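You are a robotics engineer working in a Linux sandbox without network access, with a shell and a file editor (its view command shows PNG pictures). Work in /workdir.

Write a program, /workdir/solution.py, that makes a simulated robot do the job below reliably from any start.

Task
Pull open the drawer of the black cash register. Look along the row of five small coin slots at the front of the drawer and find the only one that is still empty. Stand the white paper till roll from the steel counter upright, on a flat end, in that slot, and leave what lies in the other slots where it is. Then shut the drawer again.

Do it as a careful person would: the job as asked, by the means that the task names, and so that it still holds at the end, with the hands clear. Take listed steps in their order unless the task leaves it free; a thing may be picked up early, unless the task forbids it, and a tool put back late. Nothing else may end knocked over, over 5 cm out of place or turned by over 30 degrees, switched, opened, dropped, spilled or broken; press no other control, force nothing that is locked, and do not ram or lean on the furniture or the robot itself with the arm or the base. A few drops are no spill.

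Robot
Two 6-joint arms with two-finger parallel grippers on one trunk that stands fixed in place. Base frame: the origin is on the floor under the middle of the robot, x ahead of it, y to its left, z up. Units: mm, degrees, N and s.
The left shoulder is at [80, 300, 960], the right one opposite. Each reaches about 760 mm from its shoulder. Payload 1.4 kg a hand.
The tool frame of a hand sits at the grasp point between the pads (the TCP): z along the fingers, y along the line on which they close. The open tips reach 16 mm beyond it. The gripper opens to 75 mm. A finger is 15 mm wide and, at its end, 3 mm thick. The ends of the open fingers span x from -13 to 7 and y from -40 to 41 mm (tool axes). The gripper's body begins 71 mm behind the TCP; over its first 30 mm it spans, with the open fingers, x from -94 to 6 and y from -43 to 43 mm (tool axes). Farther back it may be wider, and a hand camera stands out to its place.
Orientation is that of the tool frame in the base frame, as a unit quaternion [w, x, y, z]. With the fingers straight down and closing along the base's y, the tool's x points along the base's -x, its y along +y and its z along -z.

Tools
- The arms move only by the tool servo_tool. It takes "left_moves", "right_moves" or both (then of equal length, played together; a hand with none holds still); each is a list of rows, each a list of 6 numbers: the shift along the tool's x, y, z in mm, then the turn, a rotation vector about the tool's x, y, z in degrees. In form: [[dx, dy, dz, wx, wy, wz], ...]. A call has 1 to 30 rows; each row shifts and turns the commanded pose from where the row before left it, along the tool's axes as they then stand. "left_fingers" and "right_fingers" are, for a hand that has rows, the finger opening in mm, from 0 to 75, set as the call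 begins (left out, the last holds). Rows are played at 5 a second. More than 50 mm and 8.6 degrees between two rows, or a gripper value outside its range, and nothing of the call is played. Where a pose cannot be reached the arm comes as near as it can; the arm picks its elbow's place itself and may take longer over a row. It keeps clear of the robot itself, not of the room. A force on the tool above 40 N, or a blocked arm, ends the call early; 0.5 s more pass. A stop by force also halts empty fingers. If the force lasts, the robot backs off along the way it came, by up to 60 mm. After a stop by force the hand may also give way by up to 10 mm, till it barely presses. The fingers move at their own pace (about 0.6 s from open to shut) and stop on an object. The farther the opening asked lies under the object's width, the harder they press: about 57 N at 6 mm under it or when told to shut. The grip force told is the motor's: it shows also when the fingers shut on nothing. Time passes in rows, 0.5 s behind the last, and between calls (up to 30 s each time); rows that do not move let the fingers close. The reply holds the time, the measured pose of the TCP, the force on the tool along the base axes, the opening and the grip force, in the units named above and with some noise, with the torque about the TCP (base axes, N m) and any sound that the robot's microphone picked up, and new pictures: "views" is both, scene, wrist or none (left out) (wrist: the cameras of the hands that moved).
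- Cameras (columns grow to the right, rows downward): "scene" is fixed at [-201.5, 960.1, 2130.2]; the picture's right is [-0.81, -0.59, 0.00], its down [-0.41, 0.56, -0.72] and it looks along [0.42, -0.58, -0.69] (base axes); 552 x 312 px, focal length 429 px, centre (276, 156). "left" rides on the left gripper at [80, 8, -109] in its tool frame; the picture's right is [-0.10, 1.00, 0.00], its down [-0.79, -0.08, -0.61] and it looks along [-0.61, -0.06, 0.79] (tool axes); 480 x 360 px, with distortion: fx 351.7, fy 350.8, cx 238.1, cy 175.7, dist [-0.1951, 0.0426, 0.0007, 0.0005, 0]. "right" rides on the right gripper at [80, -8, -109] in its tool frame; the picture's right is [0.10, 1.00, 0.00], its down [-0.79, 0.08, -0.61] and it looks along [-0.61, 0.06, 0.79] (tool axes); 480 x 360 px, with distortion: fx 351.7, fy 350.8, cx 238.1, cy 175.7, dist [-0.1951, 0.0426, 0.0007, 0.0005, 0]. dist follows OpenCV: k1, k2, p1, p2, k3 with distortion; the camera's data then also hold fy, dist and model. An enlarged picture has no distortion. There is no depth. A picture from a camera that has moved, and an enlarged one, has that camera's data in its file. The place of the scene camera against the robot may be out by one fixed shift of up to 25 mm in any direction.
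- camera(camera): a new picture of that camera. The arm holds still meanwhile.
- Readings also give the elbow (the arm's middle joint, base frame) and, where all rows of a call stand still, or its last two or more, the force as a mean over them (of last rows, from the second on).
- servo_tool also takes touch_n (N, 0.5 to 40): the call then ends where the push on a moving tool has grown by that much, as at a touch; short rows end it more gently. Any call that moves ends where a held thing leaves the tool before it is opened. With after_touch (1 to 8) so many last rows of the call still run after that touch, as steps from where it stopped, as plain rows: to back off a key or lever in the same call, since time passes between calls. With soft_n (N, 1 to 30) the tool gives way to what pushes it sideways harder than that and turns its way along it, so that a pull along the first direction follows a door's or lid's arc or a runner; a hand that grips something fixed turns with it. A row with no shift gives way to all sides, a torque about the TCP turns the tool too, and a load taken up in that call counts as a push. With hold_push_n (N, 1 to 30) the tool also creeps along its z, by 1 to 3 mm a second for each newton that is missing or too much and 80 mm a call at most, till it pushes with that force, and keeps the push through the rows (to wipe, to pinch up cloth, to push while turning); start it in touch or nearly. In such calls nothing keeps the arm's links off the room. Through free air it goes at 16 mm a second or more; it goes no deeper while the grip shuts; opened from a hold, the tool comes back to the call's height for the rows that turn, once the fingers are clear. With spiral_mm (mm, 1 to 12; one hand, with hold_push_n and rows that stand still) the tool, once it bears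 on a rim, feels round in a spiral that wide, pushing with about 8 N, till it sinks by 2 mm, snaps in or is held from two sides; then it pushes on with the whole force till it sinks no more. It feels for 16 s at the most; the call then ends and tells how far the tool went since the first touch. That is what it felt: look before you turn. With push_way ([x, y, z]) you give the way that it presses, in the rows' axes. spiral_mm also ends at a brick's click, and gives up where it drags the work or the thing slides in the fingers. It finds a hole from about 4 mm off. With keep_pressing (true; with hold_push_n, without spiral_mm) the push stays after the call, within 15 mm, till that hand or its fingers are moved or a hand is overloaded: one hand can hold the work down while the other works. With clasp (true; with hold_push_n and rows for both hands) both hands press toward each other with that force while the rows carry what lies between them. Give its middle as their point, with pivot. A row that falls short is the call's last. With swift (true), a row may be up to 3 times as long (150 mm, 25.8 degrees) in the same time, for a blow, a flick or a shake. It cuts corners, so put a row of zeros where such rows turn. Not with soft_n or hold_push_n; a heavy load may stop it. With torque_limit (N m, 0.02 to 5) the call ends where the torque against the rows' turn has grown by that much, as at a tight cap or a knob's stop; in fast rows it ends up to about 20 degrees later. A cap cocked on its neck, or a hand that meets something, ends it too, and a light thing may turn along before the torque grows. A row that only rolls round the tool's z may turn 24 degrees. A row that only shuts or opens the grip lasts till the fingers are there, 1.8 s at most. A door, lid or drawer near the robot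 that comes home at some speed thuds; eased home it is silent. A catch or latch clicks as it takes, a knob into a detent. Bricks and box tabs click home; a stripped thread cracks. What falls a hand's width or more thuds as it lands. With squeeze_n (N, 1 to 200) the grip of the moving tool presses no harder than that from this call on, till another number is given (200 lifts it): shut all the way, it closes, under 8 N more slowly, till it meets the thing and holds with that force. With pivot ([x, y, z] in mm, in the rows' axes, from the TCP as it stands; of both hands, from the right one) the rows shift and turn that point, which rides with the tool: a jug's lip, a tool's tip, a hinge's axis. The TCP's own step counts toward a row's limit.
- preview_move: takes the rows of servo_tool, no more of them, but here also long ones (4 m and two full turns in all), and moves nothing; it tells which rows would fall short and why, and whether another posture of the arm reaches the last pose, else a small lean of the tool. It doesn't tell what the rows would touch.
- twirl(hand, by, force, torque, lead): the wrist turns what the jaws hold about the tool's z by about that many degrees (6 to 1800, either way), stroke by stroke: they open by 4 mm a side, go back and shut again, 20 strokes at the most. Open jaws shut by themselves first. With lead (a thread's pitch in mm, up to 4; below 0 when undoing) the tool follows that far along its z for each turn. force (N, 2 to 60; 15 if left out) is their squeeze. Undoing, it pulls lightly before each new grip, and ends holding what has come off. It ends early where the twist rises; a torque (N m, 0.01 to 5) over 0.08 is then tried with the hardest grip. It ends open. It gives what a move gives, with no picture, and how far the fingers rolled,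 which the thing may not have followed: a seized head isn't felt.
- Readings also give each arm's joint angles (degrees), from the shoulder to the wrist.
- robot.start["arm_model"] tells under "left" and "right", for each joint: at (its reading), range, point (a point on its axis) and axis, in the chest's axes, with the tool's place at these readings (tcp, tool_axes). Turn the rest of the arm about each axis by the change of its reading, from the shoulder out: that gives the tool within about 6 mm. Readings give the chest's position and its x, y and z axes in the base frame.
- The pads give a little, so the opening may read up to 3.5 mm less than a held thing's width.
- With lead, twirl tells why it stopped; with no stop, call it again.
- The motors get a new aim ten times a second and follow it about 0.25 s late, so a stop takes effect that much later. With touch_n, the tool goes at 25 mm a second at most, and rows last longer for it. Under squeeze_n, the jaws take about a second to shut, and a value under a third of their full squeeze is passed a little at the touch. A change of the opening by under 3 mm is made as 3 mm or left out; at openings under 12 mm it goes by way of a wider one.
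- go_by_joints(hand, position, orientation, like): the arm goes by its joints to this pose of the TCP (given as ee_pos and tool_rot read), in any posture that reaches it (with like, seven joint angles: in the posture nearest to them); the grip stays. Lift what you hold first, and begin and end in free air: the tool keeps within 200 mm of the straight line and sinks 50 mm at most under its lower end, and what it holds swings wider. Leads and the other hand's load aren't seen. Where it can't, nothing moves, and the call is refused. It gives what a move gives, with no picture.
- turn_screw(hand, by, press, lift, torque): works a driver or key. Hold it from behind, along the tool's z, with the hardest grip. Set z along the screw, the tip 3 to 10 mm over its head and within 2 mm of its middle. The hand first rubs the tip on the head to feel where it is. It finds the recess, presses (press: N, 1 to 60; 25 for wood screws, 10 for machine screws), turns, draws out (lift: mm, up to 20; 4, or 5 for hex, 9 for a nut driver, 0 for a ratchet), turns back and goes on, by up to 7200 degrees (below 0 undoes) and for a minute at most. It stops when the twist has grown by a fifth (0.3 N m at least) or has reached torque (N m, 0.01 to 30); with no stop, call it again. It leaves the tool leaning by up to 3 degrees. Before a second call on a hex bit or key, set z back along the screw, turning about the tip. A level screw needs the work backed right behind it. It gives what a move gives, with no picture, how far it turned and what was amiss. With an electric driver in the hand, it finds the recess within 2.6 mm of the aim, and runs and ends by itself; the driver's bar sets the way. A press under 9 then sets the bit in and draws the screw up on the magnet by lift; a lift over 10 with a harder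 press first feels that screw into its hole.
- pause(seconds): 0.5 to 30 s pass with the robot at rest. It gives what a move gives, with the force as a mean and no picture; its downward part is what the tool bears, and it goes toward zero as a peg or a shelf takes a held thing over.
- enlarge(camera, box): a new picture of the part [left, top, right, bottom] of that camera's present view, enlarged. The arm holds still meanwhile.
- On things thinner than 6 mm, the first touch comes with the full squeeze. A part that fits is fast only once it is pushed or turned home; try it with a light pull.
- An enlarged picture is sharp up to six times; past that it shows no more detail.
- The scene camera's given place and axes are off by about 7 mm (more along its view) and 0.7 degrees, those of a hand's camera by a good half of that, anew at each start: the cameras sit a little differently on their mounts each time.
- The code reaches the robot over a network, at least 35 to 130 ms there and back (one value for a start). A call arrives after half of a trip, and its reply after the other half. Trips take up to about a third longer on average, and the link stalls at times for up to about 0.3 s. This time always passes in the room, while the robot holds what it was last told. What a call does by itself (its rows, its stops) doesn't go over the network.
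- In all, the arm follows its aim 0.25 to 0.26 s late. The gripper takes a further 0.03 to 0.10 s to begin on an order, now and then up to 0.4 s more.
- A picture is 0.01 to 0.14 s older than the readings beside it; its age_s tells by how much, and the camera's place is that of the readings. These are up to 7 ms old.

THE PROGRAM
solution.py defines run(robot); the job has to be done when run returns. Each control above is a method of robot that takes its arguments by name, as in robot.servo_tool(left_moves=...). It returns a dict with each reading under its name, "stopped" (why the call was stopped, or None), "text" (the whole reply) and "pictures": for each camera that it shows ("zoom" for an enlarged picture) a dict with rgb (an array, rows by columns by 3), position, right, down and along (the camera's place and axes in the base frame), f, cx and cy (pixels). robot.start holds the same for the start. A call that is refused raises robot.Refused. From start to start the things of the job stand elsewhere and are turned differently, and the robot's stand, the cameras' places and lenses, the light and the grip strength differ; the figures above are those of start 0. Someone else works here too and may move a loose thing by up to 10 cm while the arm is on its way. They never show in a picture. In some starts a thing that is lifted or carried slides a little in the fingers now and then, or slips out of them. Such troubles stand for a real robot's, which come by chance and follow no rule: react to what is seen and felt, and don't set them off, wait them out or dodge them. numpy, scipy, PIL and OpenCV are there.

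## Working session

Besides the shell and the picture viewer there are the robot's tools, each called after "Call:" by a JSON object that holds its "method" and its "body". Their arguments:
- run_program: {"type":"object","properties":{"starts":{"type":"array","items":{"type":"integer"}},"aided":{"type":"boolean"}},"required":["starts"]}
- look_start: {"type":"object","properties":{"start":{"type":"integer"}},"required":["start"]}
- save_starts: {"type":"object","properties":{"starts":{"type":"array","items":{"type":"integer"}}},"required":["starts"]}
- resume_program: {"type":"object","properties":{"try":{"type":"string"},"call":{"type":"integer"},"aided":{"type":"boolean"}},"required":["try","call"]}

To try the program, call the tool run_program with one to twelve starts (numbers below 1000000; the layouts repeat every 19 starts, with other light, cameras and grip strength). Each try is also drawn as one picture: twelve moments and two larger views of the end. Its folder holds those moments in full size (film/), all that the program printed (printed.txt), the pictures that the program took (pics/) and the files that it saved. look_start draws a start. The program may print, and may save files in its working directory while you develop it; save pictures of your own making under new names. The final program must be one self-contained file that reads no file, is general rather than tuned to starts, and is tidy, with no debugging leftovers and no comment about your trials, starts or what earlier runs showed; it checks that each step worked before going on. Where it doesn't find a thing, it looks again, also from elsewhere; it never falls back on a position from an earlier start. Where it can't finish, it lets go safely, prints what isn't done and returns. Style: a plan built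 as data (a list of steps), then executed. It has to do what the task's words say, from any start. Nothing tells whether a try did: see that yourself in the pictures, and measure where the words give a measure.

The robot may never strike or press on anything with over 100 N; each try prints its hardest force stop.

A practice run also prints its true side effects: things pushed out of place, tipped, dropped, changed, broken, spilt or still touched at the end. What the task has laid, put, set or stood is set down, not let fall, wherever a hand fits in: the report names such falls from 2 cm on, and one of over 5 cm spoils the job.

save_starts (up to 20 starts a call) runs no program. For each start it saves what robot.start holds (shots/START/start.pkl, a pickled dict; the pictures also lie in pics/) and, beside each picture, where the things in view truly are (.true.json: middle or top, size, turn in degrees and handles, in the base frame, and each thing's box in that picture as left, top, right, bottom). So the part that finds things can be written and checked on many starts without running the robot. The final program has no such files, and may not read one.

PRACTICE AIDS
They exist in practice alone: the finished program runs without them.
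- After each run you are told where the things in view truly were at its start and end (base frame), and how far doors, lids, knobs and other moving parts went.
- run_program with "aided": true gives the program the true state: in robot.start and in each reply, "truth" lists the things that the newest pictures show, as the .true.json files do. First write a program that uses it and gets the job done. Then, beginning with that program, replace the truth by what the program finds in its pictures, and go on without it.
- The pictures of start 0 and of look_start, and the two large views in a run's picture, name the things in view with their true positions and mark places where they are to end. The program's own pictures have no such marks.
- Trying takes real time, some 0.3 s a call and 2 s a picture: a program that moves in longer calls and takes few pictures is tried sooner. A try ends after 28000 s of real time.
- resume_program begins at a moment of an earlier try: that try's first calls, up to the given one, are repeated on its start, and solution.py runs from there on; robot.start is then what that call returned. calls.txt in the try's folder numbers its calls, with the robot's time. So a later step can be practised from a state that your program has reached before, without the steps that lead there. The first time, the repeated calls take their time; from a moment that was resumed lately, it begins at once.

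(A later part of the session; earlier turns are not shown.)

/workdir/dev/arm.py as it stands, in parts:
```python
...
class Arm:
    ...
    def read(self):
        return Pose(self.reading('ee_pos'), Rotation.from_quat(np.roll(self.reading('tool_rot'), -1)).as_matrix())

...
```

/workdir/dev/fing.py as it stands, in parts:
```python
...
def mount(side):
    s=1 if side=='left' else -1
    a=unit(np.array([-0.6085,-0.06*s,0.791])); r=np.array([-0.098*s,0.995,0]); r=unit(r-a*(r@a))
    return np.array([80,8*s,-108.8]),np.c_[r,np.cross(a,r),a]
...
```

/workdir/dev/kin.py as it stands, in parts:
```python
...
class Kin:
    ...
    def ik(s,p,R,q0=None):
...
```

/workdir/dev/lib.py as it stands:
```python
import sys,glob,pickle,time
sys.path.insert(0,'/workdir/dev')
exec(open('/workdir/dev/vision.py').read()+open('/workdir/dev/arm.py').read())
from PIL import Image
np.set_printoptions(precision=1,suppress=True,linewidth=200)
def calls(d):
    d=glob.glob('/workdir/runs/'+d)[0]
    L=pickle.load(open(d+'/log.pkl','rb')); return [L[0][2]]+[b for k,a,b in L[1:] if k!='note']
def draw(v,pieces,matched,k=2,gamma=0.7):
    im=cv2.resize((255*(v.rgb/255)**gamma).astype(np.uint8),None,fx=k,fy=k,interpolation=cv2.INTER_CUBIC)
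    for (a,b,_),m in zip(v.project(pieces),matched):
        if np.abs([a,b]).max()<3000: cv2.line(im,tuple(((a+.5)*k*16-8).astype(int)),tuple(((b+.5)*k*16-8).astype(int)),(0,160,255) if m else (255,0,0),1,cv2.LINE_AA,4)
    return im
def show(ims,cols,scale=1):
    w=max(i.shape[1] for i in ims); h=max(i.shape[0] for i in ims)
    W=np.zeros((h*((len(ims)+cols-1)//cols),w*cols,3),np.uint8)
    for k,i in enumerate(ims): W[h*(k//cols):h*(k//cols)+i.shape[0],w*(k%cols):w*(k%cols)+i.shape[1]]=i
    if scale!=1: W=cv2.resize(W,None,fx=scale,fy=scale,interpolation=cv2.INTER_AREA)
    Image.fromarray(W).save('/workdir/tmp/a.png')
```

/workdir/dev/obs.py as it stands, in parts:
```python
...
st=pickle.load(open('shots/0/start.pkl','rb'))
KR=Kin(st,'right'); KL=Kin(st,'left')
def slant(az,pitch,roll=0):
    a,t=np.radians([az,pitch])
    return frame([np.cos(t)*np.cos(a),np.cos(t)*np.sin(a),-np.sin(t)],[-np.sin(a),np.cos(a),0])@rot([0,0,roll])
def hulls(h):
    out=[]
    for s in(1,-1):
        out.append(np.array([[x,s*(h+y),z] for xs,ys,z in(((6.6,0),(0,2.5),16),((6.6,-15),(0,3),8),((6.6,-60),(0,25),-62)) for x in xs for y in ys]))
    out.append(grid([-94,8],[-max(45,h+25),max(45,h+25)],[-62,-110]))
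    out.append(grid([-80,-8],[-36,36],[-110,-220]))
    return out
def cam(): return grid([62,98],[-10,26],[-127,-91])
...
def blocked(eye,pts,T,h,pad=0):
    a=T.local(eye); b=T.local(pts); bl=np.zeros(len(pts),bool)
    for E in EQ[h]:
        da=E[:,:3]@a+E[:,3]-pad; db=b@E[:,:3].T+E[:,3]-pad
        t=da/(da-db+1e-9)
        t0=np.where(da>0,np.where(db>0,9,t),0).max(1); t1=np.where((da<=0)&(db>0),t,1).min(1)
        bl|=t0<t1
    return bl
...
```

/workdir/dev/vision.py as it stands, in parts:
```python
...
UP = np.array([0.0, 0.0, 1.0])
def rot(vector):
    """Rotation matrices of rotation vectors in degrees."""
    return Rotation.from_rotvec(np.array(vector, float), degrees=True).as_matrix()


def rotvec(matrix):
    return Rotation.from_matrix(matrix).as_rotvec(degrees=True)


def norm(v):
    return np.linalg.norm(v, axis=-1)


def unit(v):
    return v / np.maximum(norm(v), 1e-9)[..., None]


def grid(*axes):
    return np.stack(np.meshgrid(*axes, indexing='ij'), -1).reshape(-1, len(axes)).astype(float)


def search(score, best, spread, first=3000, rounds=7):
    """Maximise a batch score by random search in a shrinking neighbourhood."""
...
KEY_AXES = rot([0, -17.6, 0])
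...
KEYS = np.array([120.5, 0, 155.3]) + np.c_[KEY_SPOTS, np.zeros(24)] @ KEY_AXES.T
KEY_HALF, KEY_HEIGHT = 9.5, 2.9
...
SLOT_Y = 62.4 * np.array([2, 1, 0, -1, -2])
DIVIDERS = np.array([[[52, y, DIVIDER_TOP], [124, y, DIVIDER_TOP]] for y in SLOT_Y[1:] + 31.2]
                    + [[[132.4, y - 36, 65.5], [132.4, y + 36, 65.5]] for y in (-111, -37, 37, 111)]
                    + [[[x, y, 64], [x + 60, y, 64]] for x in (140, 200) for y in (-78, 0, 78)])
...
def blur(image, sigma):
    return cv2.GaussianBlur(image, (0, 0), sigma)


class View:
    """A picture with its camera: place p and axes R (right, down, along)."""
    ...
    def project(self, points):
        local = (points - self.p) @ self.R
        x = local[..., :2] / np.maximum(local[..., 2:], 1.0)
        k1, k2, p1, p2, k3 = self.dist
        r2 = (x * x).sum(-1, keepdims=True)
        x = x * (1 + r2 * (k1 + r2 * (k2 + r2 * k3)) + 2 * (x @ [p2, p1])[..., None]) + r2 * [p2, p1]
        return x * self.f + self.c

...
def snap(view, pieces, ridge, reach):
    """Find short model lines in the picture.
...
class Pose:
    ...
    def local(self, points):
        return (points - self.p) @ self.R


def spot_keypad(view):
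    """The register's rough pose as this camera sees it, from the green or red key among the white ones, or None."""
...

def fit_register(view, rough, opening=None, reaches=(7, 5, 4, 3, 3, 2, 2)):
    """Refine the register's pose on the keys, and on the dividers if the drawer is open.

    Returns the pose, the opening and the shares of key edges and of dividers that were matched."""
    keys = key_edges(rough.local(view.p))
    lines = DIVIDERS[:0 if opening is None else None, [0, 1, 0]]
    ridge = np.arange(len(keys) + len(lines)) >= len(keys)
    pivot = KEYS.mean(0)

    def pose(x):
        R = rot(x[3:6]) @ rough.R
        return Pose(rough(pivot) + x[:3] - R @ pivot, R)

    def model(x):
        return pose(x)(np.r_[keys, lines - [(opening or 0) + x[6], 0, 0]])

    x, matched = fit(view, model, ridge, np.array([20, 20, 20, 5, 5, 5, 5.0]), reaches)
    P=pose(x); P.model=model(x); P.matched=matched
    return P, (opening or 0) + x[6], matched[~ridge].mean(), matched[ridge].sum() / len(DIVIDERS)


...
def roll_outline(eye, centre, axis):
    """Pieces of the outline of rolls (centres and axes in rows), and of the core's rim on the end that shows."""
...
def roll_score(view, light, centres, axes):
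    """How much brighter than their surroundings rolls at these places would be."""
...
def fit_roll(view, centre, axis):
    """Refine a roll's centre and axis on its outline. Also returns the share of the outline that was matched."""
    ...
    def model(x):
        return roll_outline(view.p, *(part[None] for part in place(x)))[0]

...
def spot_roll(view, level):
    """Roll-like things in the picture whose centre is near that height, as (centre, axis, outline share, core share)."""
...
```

View /workdir/tmp/a.png

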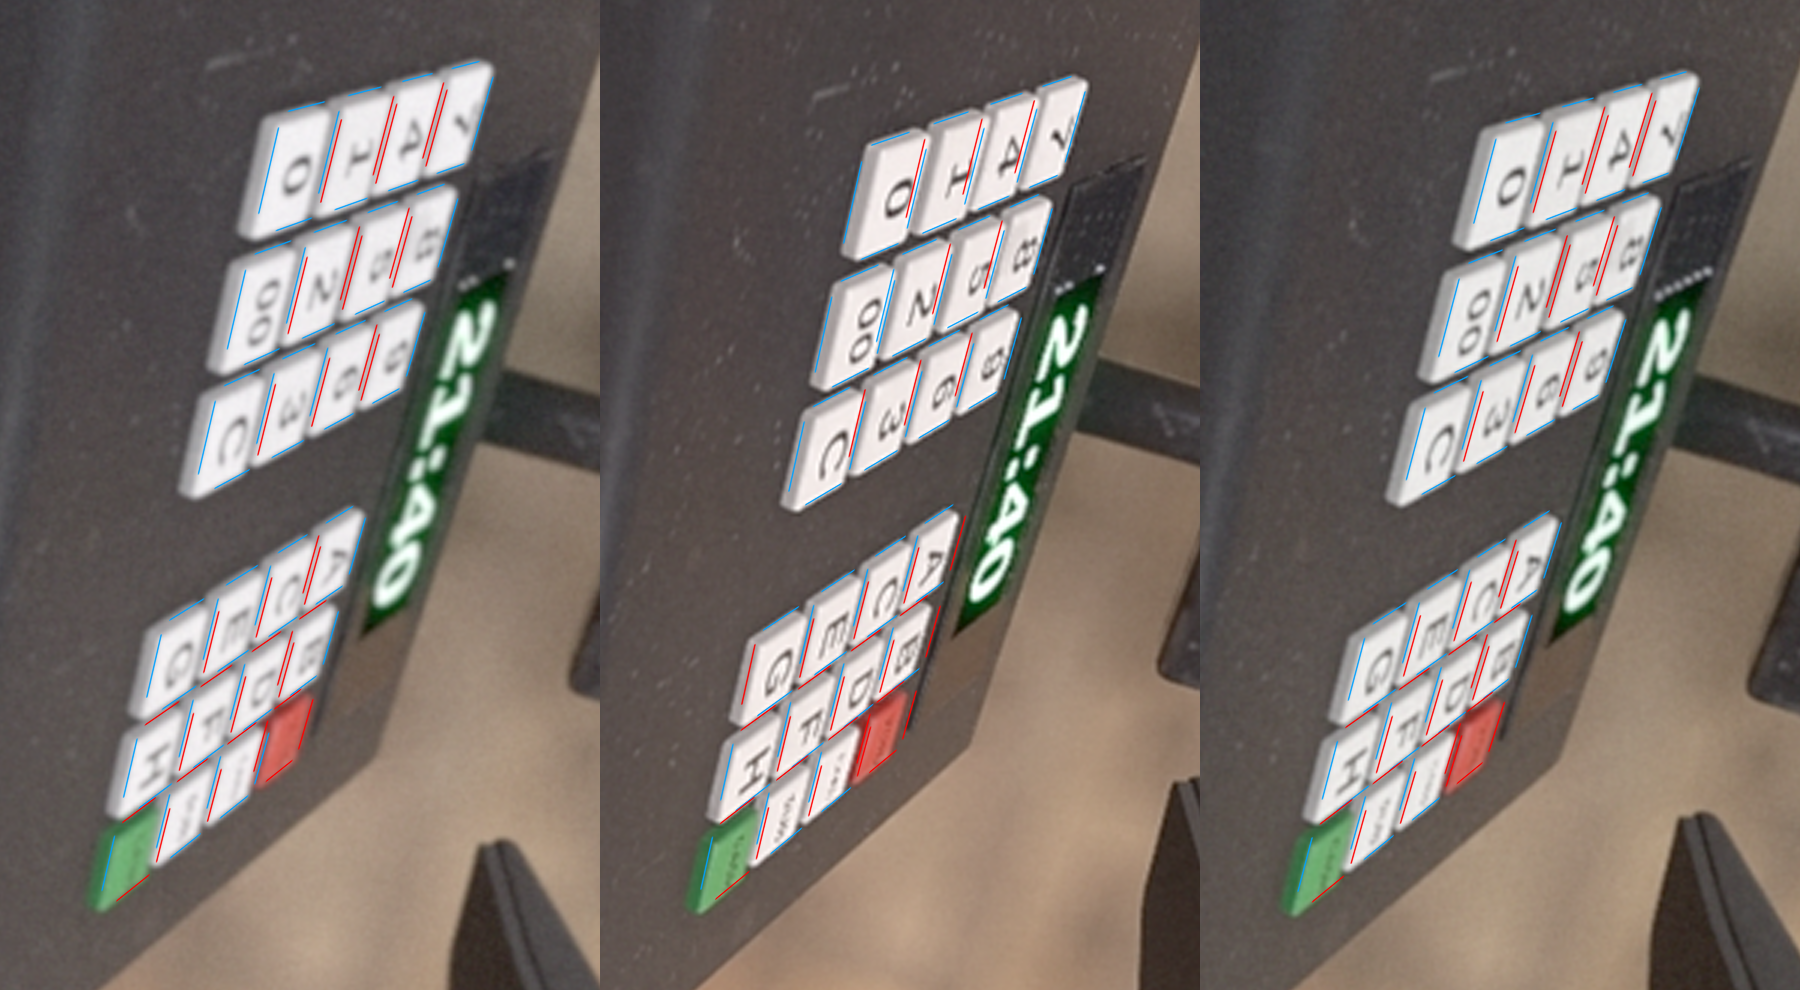

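```bash
cd /workdir && cat dev/obs.py | head -60; echo ------; cat dev/obs4.py
```

```text
import sys; sys.path.insert(0,'dev')
from tv1 import *
from kin import Kin,frame
from fing import mount
from scipy.spatial import ConvexHull
st=pickle.load(open('shots/0/start.pkl','rb'))
KR=Kin(st,'right'); KL=Kin(st,'left')
def slant(az,pitch,roll=0):
    a,t=np.radians([az,pitch])
    return frame([np.cos(t)*np.cos(a),np.cos(t)*np.sin(a),-np.sin(t)],[-np.sin(a),np.cos(a),0])@rot([0,0,roll])
def hulls(h):
    out=[]
    for s in(1,-1):
        out.append(np.array([[x,s*(h+y),z] for xs,ys,z in(((6.6,0),(0,2.5),16),((6.6,-15),(0,3),8),((6.6,-60),(0,25),-62)) for x in xs for y in ys]))
    out.append(grid([-94,8],[-max(45,h+25),max(45,h+25)],[-62,-110]))
    out.append(grid([-80,-8],[-36,36],[-110,-220]))
    return out
def cam(): return grid([62,98],[-10,26],[-127,-91])
EQ={h:[ConvexHull(H).equations for H in hulls(h)] for h in(0,25,37.5)}
def blocked(eye,pts,T,h,pad=0):
    a=T.local(eye); b=T.local(pts); bl=np.zeros(len(pts),bool)
    for E in EQ[h]:
        da=E[:,:3]@a+E[:,3]-pad; db=b@E[:,:3].T+E[:,3]-pad
        t=da/(da-db+1e-9)
        t0=np.where(da>0,np.where(db>0,9,t),0).max(1); t1=np.where((da<=0)&(db>0),t,1).min(1)
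        bl|=t0<t1
    return bl
def evaluate(x,h,op,hy=-100,hx=706,verbose=False):
    O=np.array([hx,hy,900.]); slot=O+[86-op,62.4,0]
    T=Pose(slot+x[:3],slant(*x[3:])); mp,mR=mount('right')
    v=View(st['pictures']['right']); v.p=T(mp); v.R=T.R@mR
    az=max(np.degrees(np.arctan2(slot[1]-300,slot[0]-60)),-40)
    def vis(P,m=22): return v.inside(v.project(P),m)&~blocked(v.p,P,T,h,8)
    keys=vis(O+KEYS).mean()
    fl=np.concatenate([O+[86-op,y,30]+grid([-30,0,30],[0],[0]) for y in SLOT_Y]); floor=vis(fl).mean()
    dv=vis((O+DIVIDERS-[op,0,0]).reshape(-1,3)).mean()
    rv=[];clear=1e9
    for zb in(72,110):
        c=slot+[0,0,zb+25]; L=Pose(c+[0,0,24],slant(az,45))
        P=roll_outline(v.p,c[None],UP[None])[0,:32,0]
        rv.append((vis(P)&~blocked(v.p,P,L,25)).mean())
        A=L(np.concatenate(hulls(25)+[cam()])); B=T(np.concatenate(hulls(h)+[cam()]))
        clear=min(clear,norm(A[:,None]-B).min())
    d=unit(v.p-slot-[0,0,90]); el=np.degrees(np.arcsin(min(unit((v.p-fl[[1,-2]])*[0,1,1])[:,2])))
    dist=norm(v.p-slot-[0,0,90])
    sc=2*keys+2*floor+dv+rv[0]*2+rv[1]-0.7*abs(d[1])-max(0,110-clear)/30-max(0,50-el)/10-dist/1000
    if verbose: print(x.round(),'h',h,'keys',round(keys,2),'floor',round(floor,2),'div',round(dv,2),'roll',np.round(rv,2).tolist(),'d',d.round(2).tolist(),'dist',round(dist),'el',round(el),'clear',round(clear))
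    return sc,T
def reach(T,q0):
    q,e=KR.ik(T.p,T.R,q0); m=np.minimum(q-KR.range[:,0],KR.range[:,1]-q)[KR.idx].min()
    return q,e,m
if __name__=='__main__':
  rng=np.random.default_rng(int(sys.argv[1]))
  for h in(0,37.5):
   for j6 in (-90,-40,0,50,100):
    best=[]
    def f(q):
        p,R=KR.fk(q); z=R[:,2]; az=np.degrees(np.arctan2(z[1],z[0])); pt=np.degrees(np.arcsin(-z[2])); ro=rotvec(slant(az,pt).T@R)[2]
        x=np.r_[p-[706+86-280,-100+62.4,900],az,pt,ro]
        return evaluate(x,h,280)[0],x
------
from obs import *
rng=np.random.default_rng(0)
H=grid(np.linspace(440,720,6),np.linspace(90,420,6),[925]); C=grid([-22,22],[-22,22],[-22,22])
def f(q,h):
    p,R=KL.fk(q); T=Pose(p,R); mp,mR=mount('left'); v=View(pc); v.p=T(mp); v.R=R@mR
    P=(H[:,None]+C).reshape(-1,3); ok=(v.inside(v.project(P),15)&~blocked(v.p,P,T,h,4))
    el=np.degrees(np.arcsin(unit(v.p-P)@UP)).mean()
    return ok.mean()-max(0,35-el)/30-max(0,1120-p[2])/100-max(0,p[0]-450)/100-norm(v.p-P).mean()/3000-abs(p[1]-300)/2000,ok.mean(),el,T
pc=st['pictures']['left']
for h in(37.5,):
  for j in(0,-70,70):
    lo=np.array([-20,-50,0,40,-75,20,j-25]); hi=np.array([30,60,0,160,80,160,j+25])
    Q=rng.uniform(lo,hi,(800,7)); S=[f(q,h)[0] for q in Q]; q=Q[np.argmax(S)]; s=max(S)
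    for it in range(900):
        q2=np.clip(q+rng.normal(0,10*0.997**it,7),lo,hi); s2=f(q2,h)[0]
        if s2>s: q,s=q2,s2
    _,ok,el,T=f(q,h); z=T.R[:,2]; az=np.degrees(np.arctan2(z[1],z[0])); pt=np.degrees(np.arcsin(-z[2]))
    print(h,q.round(),ok,el,T.p,az,pt,rotvec(slant(az,pt).T@T.R)[2])
```

```bash
cd /workdir && cat > dev/obs5.py <<'EOF'
from obs import *
rng=np.random.default_rng(0)
pc=st['pictures']['right']
def ev(x,k=1,hx=706,hy=-100,op=285,verbose=False):
    O=np.array([hx,hy,900.]); slot=O+[86-op,SLOT_Y[k],0]
    T=Pose(slot+x[:3],slant(*x[3:])); mp,mR=mount('right')
    v=View(pc); v.p=T(mp); v.R=T.R@mR
    az=max(np.degrees(np.arctan2(slot[1]-300,slot[0]-60)),-40)
    def vis(P,m=40):
        uv=v.project(P); mm=np.minimum(uv,v.size-uv).min(1)
        return np.clip(mm/m,0,1)*(0.5*~blocked(v.p,P,T,0,4)+0.5*~blocked(v.p,P,T,0,14))
    keys=vis(O+KEYS).mean()
    fl=np.concatenate([O+[86-op,y,30]+grid([-30,0,30],[0],[0]) for y in SLOT_Y]); floor=vis(fl).mean()
    dv=vis((O+DIVIDERS-[op,0,0]).reshape(-1,3)).mean()
    rv=[];clear=1e9
    for zb in(66,105):
        c=slot+[0,0,zb+25]; L=Pose(c+[0,0,24],slant(az,45))
        P=roll_outline(v.p,c[None],UP[None])[0,:32,0]
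        rv.append((vis(P,55)*~blocked(v.p,P,L,25)).mean())
        A=L(np.concatenate(hulls(25)+[cam()])); B=T(np.concatenate(hulls(0)+[cam()]))
        clear=min(clear,norm(A[:,None]-B).min())
    d=unit(v.p-slot-[0,0,90]); el=np.degrees(np.arcsin(min(unit((v.p-fl[[1,-2]])*[0,1,1])[:,2])))
    dist=norm(v.p-slot-[0,0,90])
    q,e=KR.ik(T.p,T.R,np.array([-16,9,0,76,48,28,98.])); m=np.minimum(q-KR.range[:,0],KR.range[:,1]-q)[KR.idx].min()
    sc=2*keys+2*floor+dv+rv[0]*2+rv[1]-0.7*abs(d[1])-max(0,110-clear)/30-max(0,50-el)/10-dist/1000-max(0,10-m)/5-np.sum(e)
    if verbose: print(x.round(),k,hx,hy,'keys',round(keys,2),'floor',round(floor,2),'div',round(dv,2),'roll',np.round(rv,2).tolist(),'d',d.round(2).tolist(),'dist',round(dist),'el',round(el),'clear',round(clear),q.round(),e)
    return sc
def f(x): return min(ev(x,1,656,-150,280),ev(x,1,756,-50,285))
x=np.array([-36,-206,322,53,22,138.]); ev(x,verbose=True); s=f(x)
for it in range(700):
    x2=x+rng.normal(0,0.996**it,6)*[12,12,12,4,4,4]; s2=f(x2)
    if s2>s: x,s=x2,s2
for hx in(656,756):
    for hy in(-50,-150): ev(x,1,hx,hy,verbose=True)
for k in(0,2,3,4): ev(x,k,verbose=True)
print('handle view')
for h in(0,25,37.5):
 for rel in([-40,-20,300],[-40,20,300],[-40,-20,340],[-60,-20,320],[-10,-20,320]):
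  for pt in(13,20):
    O=np.array([756,-50,900.]); T=Pose(O+rel,slant(0,pt,88)); mp,mR=mount('right'); v=View(pc); v.p=T(mp); v.R=T.R@mR
    P=O+KEYS; uv=v.project(P); q,e=KR.ik(T.p,T.R,np.array([20,20,0,76,0,110,98.]))
    print(h,rel,pt,(~blocked(v.p,P,T,h,6)).mean().round(2),uv.min(0),uv.max(0),'el',np.degrees(np.arcsin(unit(v.p-P.mean(0))@KEY_AXES[:,2])).round(),q.round(),np.round(e,1))
EOF
python3 dev/obs5.py
```

```text
[ -36. -206.  322.   53.   22.  138.] 1 706 -100 keys 0.88 floor 0.86 div 0.83 roll [0.65, 0.51] d [-0.31, -0.56, 0.77] dist 420 el 52 clear 148 [-16.   9.   0.  74.  55.  30.  94.] 2.7242521460962595e-13
[ -47. -207.  306.   56.   20.  142.] 1 656 -50 keys 0.98 floor 0.9 div 0.68 roll [0.73, 0.62] d [-0.33, -0.58, 0.74] dist 417 el 50 clear 146 [-10.  -9.   0.  99.  41.  31. 105.] 6.405585933786155e-13
[ -47. -207.  306.   56.   20.  142.] 1 656 -150 keys 0.98 floor 0.9 div 0.68 roll [0.73, 0.63] d [-0.33, -0.58, 0.74] dist 417 el 50 clear 146 [-28.   8.   0.  78.  78.  21.  69.] 2.0878100992202576e-13
[ -47. -207.  306.   56.   20.  142.] 1 756 -50 keys 0.98 floor 0.9 div 0.68 roll [0.71, 0.62] d [-0.33, -0.58, 0.74] dist 417 el 50 clear 146 [ -7.  13.   0.  77.  39.  33. 108.] 6.065841461238443e-13
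[ -47. -207.  306.   56.   20.  142.] 1 756 -150 keys 0.98 floor 0.9 div 0.68 roll [0.73, 0.63] d [-0.33, -0.58, 0.74] dist 417 el 50 clear 146 [-21.  26.   0.  56.  67.  24.  86.] 2.615748861842152e-13
[ -47. -207.  306.   56.   20.  142.] 0 706 -100 keys 0.85 floor 0.7 div 0.43 roll [0.71, 0.62] d [-0.33, -0.58, 0.74] dist 417 el 57 clear 146 [ -6.   1.   0.  91.  36.  34. 109.] 3.673739723852738e-13
[ -47. -207.  306.   56.   20.  142.] 2 706 -100 keys 1.0 floor 0.86 div 0.79 roll [0.73, 0.63] d [-0.33, -0.58, 0.74] dist 417 el 45 clear 146 [-26.  18.   0.  65.  76.  22.  75.] 4.479809329173698e-13
[ -47. -207.  306.   56.   20.  142.] 3 706 -100 keys 1.0 floor 0.66 div 0.65 roll [0.73, 0.63] d [-0.33, -0.58, 0.74] dist 417 el 41 clear 146 [-34.  27.   0.  53.  88.  19.  63.] 14.009472665763472
[ -47. -207.  306.   56.   20.  142.] 4 706 -100 keys 0.82 floor 0.46 div 0.42 roll [0.73, 0.63] d [-0.33, -0.58, 0.74] dist 417 el 37 clear 146 [-40.  31.   0.  49.  88.  17.  62.] 37.10960352220107
handle view
0 [-40, -20, 300] 13 1.0 [114.  -36.3] [172.3 123.1] el 41.0 [ 21.  56.   0.  14.  32. 110.  93.] 8.5
0 [-40, -20, 300] 20 1.0 [144.9 -33.6] [205.8 119.9] el 43.0 [ 20.  55.   0.  14.  37. 109.  94.] 24.6
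0 [-40, 20, 300] 13 1.0 [114.5   5.4] [169.9 156.2] el 39.0 [ 24.  58.   0.  14.  29. 113.  93.] 18.5
0 [-40, 20, 300] 20 1.0 [144.9   7.4] [201.9 152.5] el 41.0 [ 24.  57.   0.  14.  34. 112.  95.] 34.1
0 [-40, -20, 340] 13 1.0 [ 72.3 -40.1] [134.3 115.3] el 47.0 [ 21.  54.   0.  14.  31. 110.  92.] 25.7
0 [-40, -20, 340] 20 1.0 [107.5 -38.6] [169.2 110.2] el 49.0 [ 20.  53.   0.  14.  36. 109.  94.] 41.7
0 [-60, -20, 320] 13 1.0 [105.7 -39.6] [161.5 110.5] el 43.0 [ 21.  53.   0.  14.  36. 111.  93.] 5.8
0 [-60, -20, 320] 20 1.0 [138.9 -37.1] [196.2 107.3] el 45.0 [ 21.  52.   0.  14.  41. 110.  95.] 22.4
0 [-10, -20, 320] 13 1.0 [ 70.2 -36.2] [138.4 133.6] el 46.0 [ 19.  58.   0.  14.  26. 109.  92.] 34.9
0 [-10, -20, 320] 20 1.0 [103.5 -34.7] [171.9 127.7] el 48.0 [ 19.  56.   0.  14.  31. 108.  93.] 50.2
25 [-40, -20, 300] 13 1.0 [114.  -36.3] [172.3 123.1] el 41.0 [ 21.  56.   0.  14.  32. 110.  93.] 8.5
25 [-40, -20, 300] 20 0.96 [144.9 -33.6] [205.8 119.9] el 43.0 [ 20.  55.   0.  14.  37. 109.  94.] 24.6
25 [-40, 20, 300] 13 0.75 [114.5   5.4] [169.9 156.2] el 39.0 [ 24.  58.   0.  14.  29. 113.  93.] 18.5
25 [-40, 20, 300] 20 0.67 [144.9   7.4] [201.9 152.5] el 41.0 [ 24.  57.   0.  14.  34. 112.  95.] 34.1
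25 [-40, -20, 340] 13 1.0 [ 72.3 -40.1] [134.3 115.3] el 47.0 [ 21.  54.   0.  14.  31. 110.  92.] 25.7
25 [-40, -20, 340] 20 1.0 [107.5 -38.6] [169.2 110.2] el 49.0 [ 20.  53.   0.  14.  36. 109.  94.] 41.7
25 [-60, -20, 320] 13 1.0 [105.7 -39.6] [161.5 110.5] el 43.0 [ 21.  53.   0.  14.  36. 111.  93.] 5.8
25 [-60, -20, 320] 20 1.0 [138.9 -37.1] [196.2 107.3] el 45.0 [ 21.  52.   0.  14.  41. 110.  95.] 22.4
25 [-10, -20, 320] 13 1.0 [ 70.2 -36.2] [138.4 133.6] el 46.0 [ 19.  58.   0.  14.  26. 109.  92.] 34.9
25 [-10, -20, 320] 20 1.0 [103.5 -34.7] [171.9 127.7] el 48.0 [ 19.  56.   0.  14.  31. 108.  93.] 50.2
37.5 [-40, -20, 300] 13 0.88 [114.  -36.3] [172.3 123.1] el 41.0 [ 21.  56.   0.  14.  32. 110.  93.] 8.5
37.5 [-40, -20, 300] 20 0.92 [144.9 -33.6] [205.8 119.9] el 43.0 [ 20.  55.   0.  14.  37. 109.  94.] 24.6
37.5 [-40, 20, 300] 13 0.67 [114.5   5.4] [169.9 156.2] el 39.0 [ 24.  58.   0.  14.  29. 113.  93.] 18.5
37.5 [-40, 20, 300] 20 0.79 [144.9   7.4] [201.9 152.5] el 41.0 [ 24.  57.   0.  14.  34. 112.  95.] 34.1
37.5 [-40, -20, 340] 13 1.0 [ 72.3 -40.1] [134.3 115.3] el 47.0 [ 21.  54.   0.  14.  31. 110.  92.] 25.7
37.5 [-40, -20, 340] 20 1.0 [107.5 -38.6] [169.2 110.2] el 49.0 [ 20.  53.   0.  14.  36. 109.  94.] 41.7
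37.5 [-60, -20, 320] 13 1.0 [105.7 -39.6] [161.5 110.5] el 43.0 [ 21.  53.   0.  14.  36. 111.  93.] 5.8
37.5 [-60, -20, 320] 20 0.96 [138.9 -37.1] [196.2 107.3] el 45.0 [ 21.  52.   0.  14.  41. 110.  95.] 22.4
37.5 [-10, -20, 320] 13 0.92 [ 70.2 -36.2] [138.4 133.6] el 46.0 [ 19.  58.   0.  14.  26. 109.  92.] 34.9
37.5 [-10, -20, 320] 20 0.88 [103.5 -34.7] [171.9 127.7] el 48.0 [ 19.  56.   0.  14.  31. 108.  93.] 50.2
```

```bash
cd /workdir && cat > dev/t5.py <<'EOF'
exec(open('/workdir/dev/lib.py').read())
def key_edges(eye):
    pieces = []
    for centre in KEYS:
        for out, along in ((0, 1), (1, 0)):
            for sign in (-1, 1):
                outward, step = sign * KEY_AXES[:, out], 0.75 * KEY_HALF * KEY_AXES[:, along]
                middle = centre + KEY_HALF * outward
                slope = (eye - middle) @ outward / ((eye - middle) @ KEY_AXES[:, 2])
                if abs(slope) * KEY_HEIGHT > 3.5 and norm(KEYS - centre - 24 * outward).min() < 2: continue
                middle = middle - KEY_HEIGHT * KEY_AXES[:, 2] * (slope > 0)
                pieces.append([middle - step, middle + step, centre])
    return np.array(pieces)
ims=[]
for s in(2,5,17):
  C=calls(f'016_start{s}')
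  for i in(5,8):
    v=View(C[i]['pictures']['right']); z=View(C[i+1]['pictures']['zoom']); P0=spot_keypad(v)
    for KEY_HEIGHT in(2.9,4,5,6,7):
        P,_,m,_=fit_register(v,P0); Q,_,m2,_=fit_register(z,P)
        f,n,c=snap(z,Q.model,np.zeros(len(Q.model),bool),1.5); r=((z.project(Q.model[:,:2]).mean(1)-f)*n).sum(1)
        print(s,i,KEY_HEIGHT,len(r),round(m,2),round(m2,2),'med',np.median(np.abs(r[Q.matched])).round(2),P.local(v.p),Q.local(z.p),rotvec(Q.R))
        if KEY_HEIGHT==5 and i==8: ims.append(draw(z,Q.model,Q.matched,3)[60:1050,420:1020])
show(ims,3,0.7)
EOF
python3 dev/t5.py
```

```text
2 5 2.9 96 0.88 0.86 med 0.25 [-336.5 -215.7  462.1] [-341.1 -216.5  460.9] [ 0.9  0.3 -0.6]
2 5 4 72 0.8 0.92 med 0.25 [-340.9 -213.6  459.7] [-345.4 -213.8  456.7] [ 1.   0.8 -0.4]
2 5 5 60 0.9 0.92 med 0.25 [-346.6 -209.3  454.7] [-350.3 -210.1  453.3] [ 1.3  1.3 -0. ]
2 5 6 60 0.9 0.87 med 0.5 [-350.6 -206.3  451.6] [-355.4 -206.3  450.6] [1.6 1.8 0.3]
2 5 7 52 0.88 0.75 med 0.25 [-355.5 -203.4  449.1] [-360.2 -204.4  448.2] [1.7 2.2 0.5]
2 8 2.9 44 0.82 0.86 med 0.25 [-239.2  116.9  195.2] [-243.3  113.3  189.3] [ 3.8 -0.1 -1.1]
2 8 4 40 0.89 0.88 med 0.25 [-243.   115.7  191.9] [-249.1  111.7  186.7] [ 3.7  0.3 -1.5]
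2 8 5 32 0.7 0.88 med 0.25 [-250.3  112.5  189.6] [-244.2  116.   193.7] [ 3.7 -0.7 -0.9]
2 8 6 28 0.78 0.71 med 0.0 [-250.6  117.2  184.9] [-249.8  114.4  191.2] [ 3.7 -0.3 -1.4]
2 8 7 28 0.75 0.71 med 0.25 [-261.9  111.4  184.5] [-258.3  113.6  190. ] [ 3.5 -0.1 -1.7]
5 5 2.9 96 0.93 0.9 med 0.25 [-275.9 -219.8  458.7] [-277.3 -220.5  459. ] [-2.3 -3.7 -0.3]
5 5 4 96 0.93 0.94 med 0.25 [-280.3 -215.7  457.2] [-279.7 -218.9  458.4] [-2.2 -3.5 -0.2]
5 5 5 60 0.91 0.92 med 0.5 [-285.3 -211.6  456.6] [-285.9 -214.4  455.5] [-1.8 -2.9  0.2]
5 5 6 60 0.89 0.83 med 0.5 [-288.6 -213.9  451. ] [-290.6 -211.1  454.3] [-1.6 -2.5  0.6]
5 5 7 52 0.89 0.71 med 0.5 [-294.  -210.3  448.4] [-294.7 -209.3  453.1] [-1.5 -2.2  0.8]
5 8 2.9 44 0.93 0.91 med 0.25 [-242.3  131.3  189.8] [-236.   133.1  191.4] [ 2.3 -3.3 -0.3]
5 8 4 36 0.86 0.89 med 0.25 [-247.9  129.5  187.1] [-240.8  130.8  188. ] [ 2.2 -2.8 -0.8]
5 8 5 28 0.82 0.86 med 0.25 [-254.1  130.   185.3] [-246.3  129.5  185.2] [ 2.2 -2.4 -1.2]
5 8 6 28 0.75 0.71 med 0.0 [-263.2  123.6  174.4] [-252.4  128.6  182.8] [ 2.2 -2.1 -1.5]
5 8 7 28 0.75 0.71 med 0.25 [-270.4  120.9  171.5] [-260.9  128.1  181.9] [ 2.1 -1.9 -1.9]
17 5 2.9 96 0.92 0.9 med 0.0 [-368.1 -211.1  455.6] [-371.6 -210.6  455.9] [-0.1 -5.3  0.3]
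17 5 4 60 0.9 0.92 med 0.25 [-376.  -204.1  450.8] [-375.8 -208.2  452. ] [ 0.  -4.8  0.5]
17 5 5 60 0.9 0.92 med 0.5 [-378.4 -203.7  447.3] [-380.4 -205.   447.9] [ 0.2 -4.2  0.8]
17 5 6 60 0.9 0.9 med 0.5 [-382.9 -201.3  443.6] [-385.4 -201.2  444.8] [ 0.4 -3.8  1.1]
17 5 7 60 0.87 0.7 med 0.5 [-389.4 -195.   441.1] [-390.3 -198.1  441.2] [ 0.5 -3.3  1.4]
17 8 2.9 44 0.93 0.93 med 0.25 [-250.4  119.3  179.4] [-254.3  118.   177.8] [ 4.9 -4.5  0.1]
17 8 4 36 0.89 0.92 med 0.25 [-254.2  120.1  175.6] [-258.9  116.2  174. ] [ 4.9 -4.  -0.3]
17 8 5 28 0.75 0.79 med 0.25 [-260.   118.9  173. ] [-263.6  114.4  170.5] [ 4.9 -3.5 -0.7]
17 8 6 28 0.75 0.71 med 0.12 [-268.2  118.   171.3] [-261.9  119.2  180.1] [ 4.8 -4.7 -0.2]
17 8 7 28 0.75 0.71 med 0.25 [-274.8  115.9  167.9] [-268.3  118.9  177.6] [ 4.8 -4.4 -0.4]
```

View /workdir/tmp/a.png

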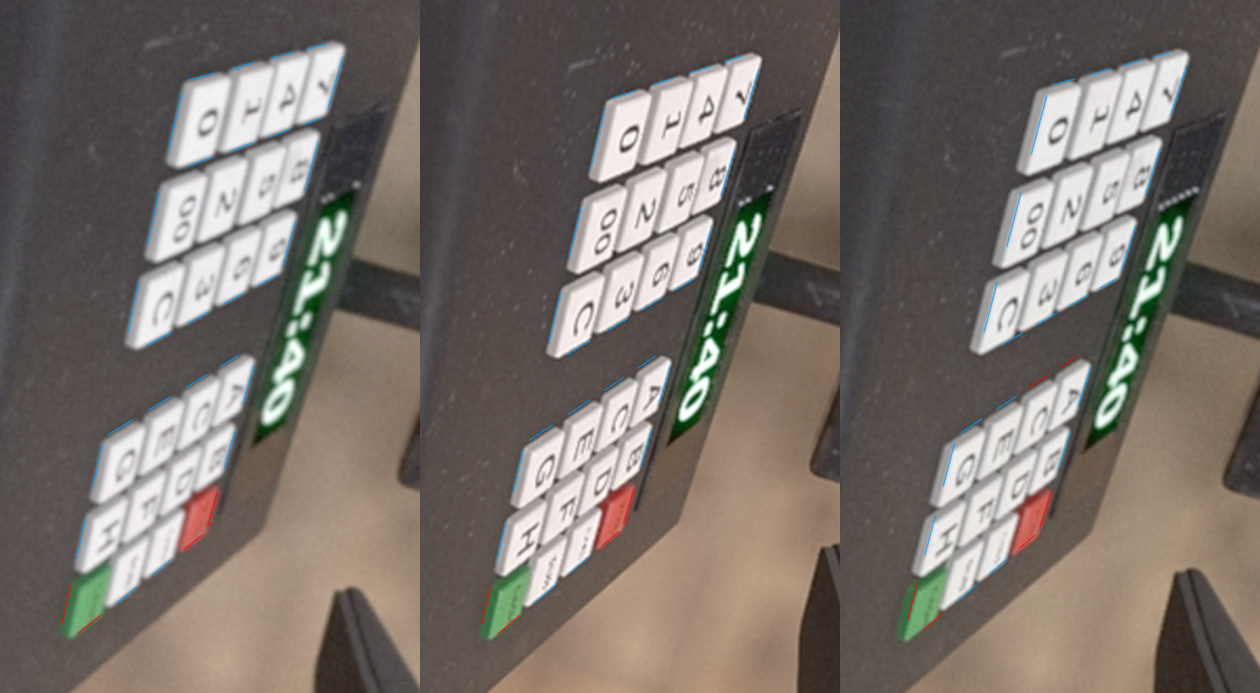

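```bash
cd /workdir && python3 - <<'EOF'
import re
s=open('dev/vision.py').read()
old=s[s.index('def key_edges'):s.index('def fit_register')]
new='''def key_edges(eye):
    """The outlines of the keys as they show from the eye (register frame), but for gaps that the keys hide."""
    pieces = []
    for centre in KEYS:
        for out, along in ((0, 1), (1, 0)):
            for sign in (-1, 1):
                outward, step = sign * KEY_AXES[:, out], 0.75 * KEY_HALF * KEY_AXES[:, along]
                middle = centre + KEY_HALF * outward
                slope = (eye - middle) @ outward / ((eye - middle) @ KEY_AXES[:, 2])
                if abs(slope) < 1.2 or norm(KEYS - centre - 24 * outward).min() > 2:
                    middle = middle - KEY_HEIGHT * KEY_AXES[:, 2] * (slope > 0)
                    pieces.append([middle - step, middle + step, centre])
    return np.array(pieces)


'''
open('dev/vision.py','w').write(s.replace(old,new))
EOF
cat > dev/t6.py <<'EOF'
exec(open('/workdir/dev/lib.py').read().replace("exec(open('/workdir/dev/vision.py').read()","exec(open('/workdir/dev/vision.py').read().replace('if abs(f[0][2]-level)<70 and f[2]>0.55','')"))
C=calls('016_start5'); ims=[]
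for i in(21,24,26):
    v=View(C[i]['pictures']['left'])
    F=spot_roll(v,925)
    for f in F: print(i,f[0],f[1]*57,np.round(f[2:5],2).tolist())
    ims.append(draw(v,*F[0][5],k=1) if F else draw(v,np.zeros((0,3,3)),[],k=1))
    light=np.log(blur(v.white,1)+25); c=np.array([529.3,256.4,929.5])
    x,s=search(lambda x:roll_score(v,light,c+x[:,:3],rot(x[:,3:])@UP),np.zeros(6),[20,20,20,5,5,0])
    print(fit_roll(v,c+x[:3],rot(x[3:])@UP),s); ims.append(draw(v,*v.dbg,k=1))
show(ims,2)
EOF
python3 dev/t6.py
```

```text
21 [531.8 252.8 925.3] [-1.5 -0.  57. ] [1.0, 1.0, 0.61]
21 [1044.9 -280.2 1023. ] [ 42.2 -38.   -4.7] [0.56, 0.62, 0.49]
21 [551.3 245.9 922.2] [-19.3 -53.6   0.2] [0.56, 0.5, 0.45]
21 [1209.4 -403.8  994.4] [ 6.5 -0.7 56.6] [0.66, 0.5, 0.43]
(array([531.9, 252.7, 925.2]), array([-0., -0.,  1.]), np.float64(1.0), np.float64(1.0)) 0.60608023
24 [532.1 255.1 928.2] [-1.4 -0.5 57. ] [0.78, 1.0, 0.57]
24 [454.9 264.9 952.9] [ 55.6   1.1 -12.6] [0.41, 0.0, 0.46]
24 [1065.8  474.8  971.7] [55.3 13.5 -3.1] [0.03, 0.0, 0.44]
24 [1079.5  481.6  980.6] [ 0.5 -2.7 56.9] [0.44, 0.38, 0.15]
(array([532.3, 255.1, 928.2]), array([-0., -0.,  1.]), np.float64(0.78125), np.float64(1.0)) 0.57416046
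26 [531.7 258.  926.8] [-1.1 -0.7 57. ] [0.94, 0.88, 0.54]
26 [532.5 257.7 936. ] [56.9 -0.3 -2.5] [0.38, 0.0, 0.46]
26 [1524.2 -862.4 1191.8] [ 41.1 -38.9   6.8] [0.53, 0.62, 0.33]
26 [940.9 253.5 865.2] [ 34.6 -45.3   0.5] [0.44, 0.0, 0.3]
26 [737.7 260.2 896.7] [ 6.1 -1.3 56.7] [0.41, 0.0, 0.29]
26 [1456.9 -205.  1256.6] [ 51.4 -24.2   4.4] [0.25, 0.38, 0.28]
26 [1555.7 -237.2 1280.1] [ 0.1 -3.1 56.9] [0.44, 0.0, 0.27]
26 [ 1701.1 -1030.7  1218.8] [-9.6  0.1 56.2] [0.44, 0.5, 0.23]
26 [1613.5 -992.3 1203.9] [ 30.  -48.3   3.3] [0.72, 0.75, 0.22]
26 [ 1767.1 -1146.   1232. ] [-11.   -1.3  55.9] [0.78, 0.5, 0.16]
(array([531.7, 258. , 926.8]), array([-0., -0.,  1.]), np.float64(0.9375), np.float64(0.875)) 0.52824354
```

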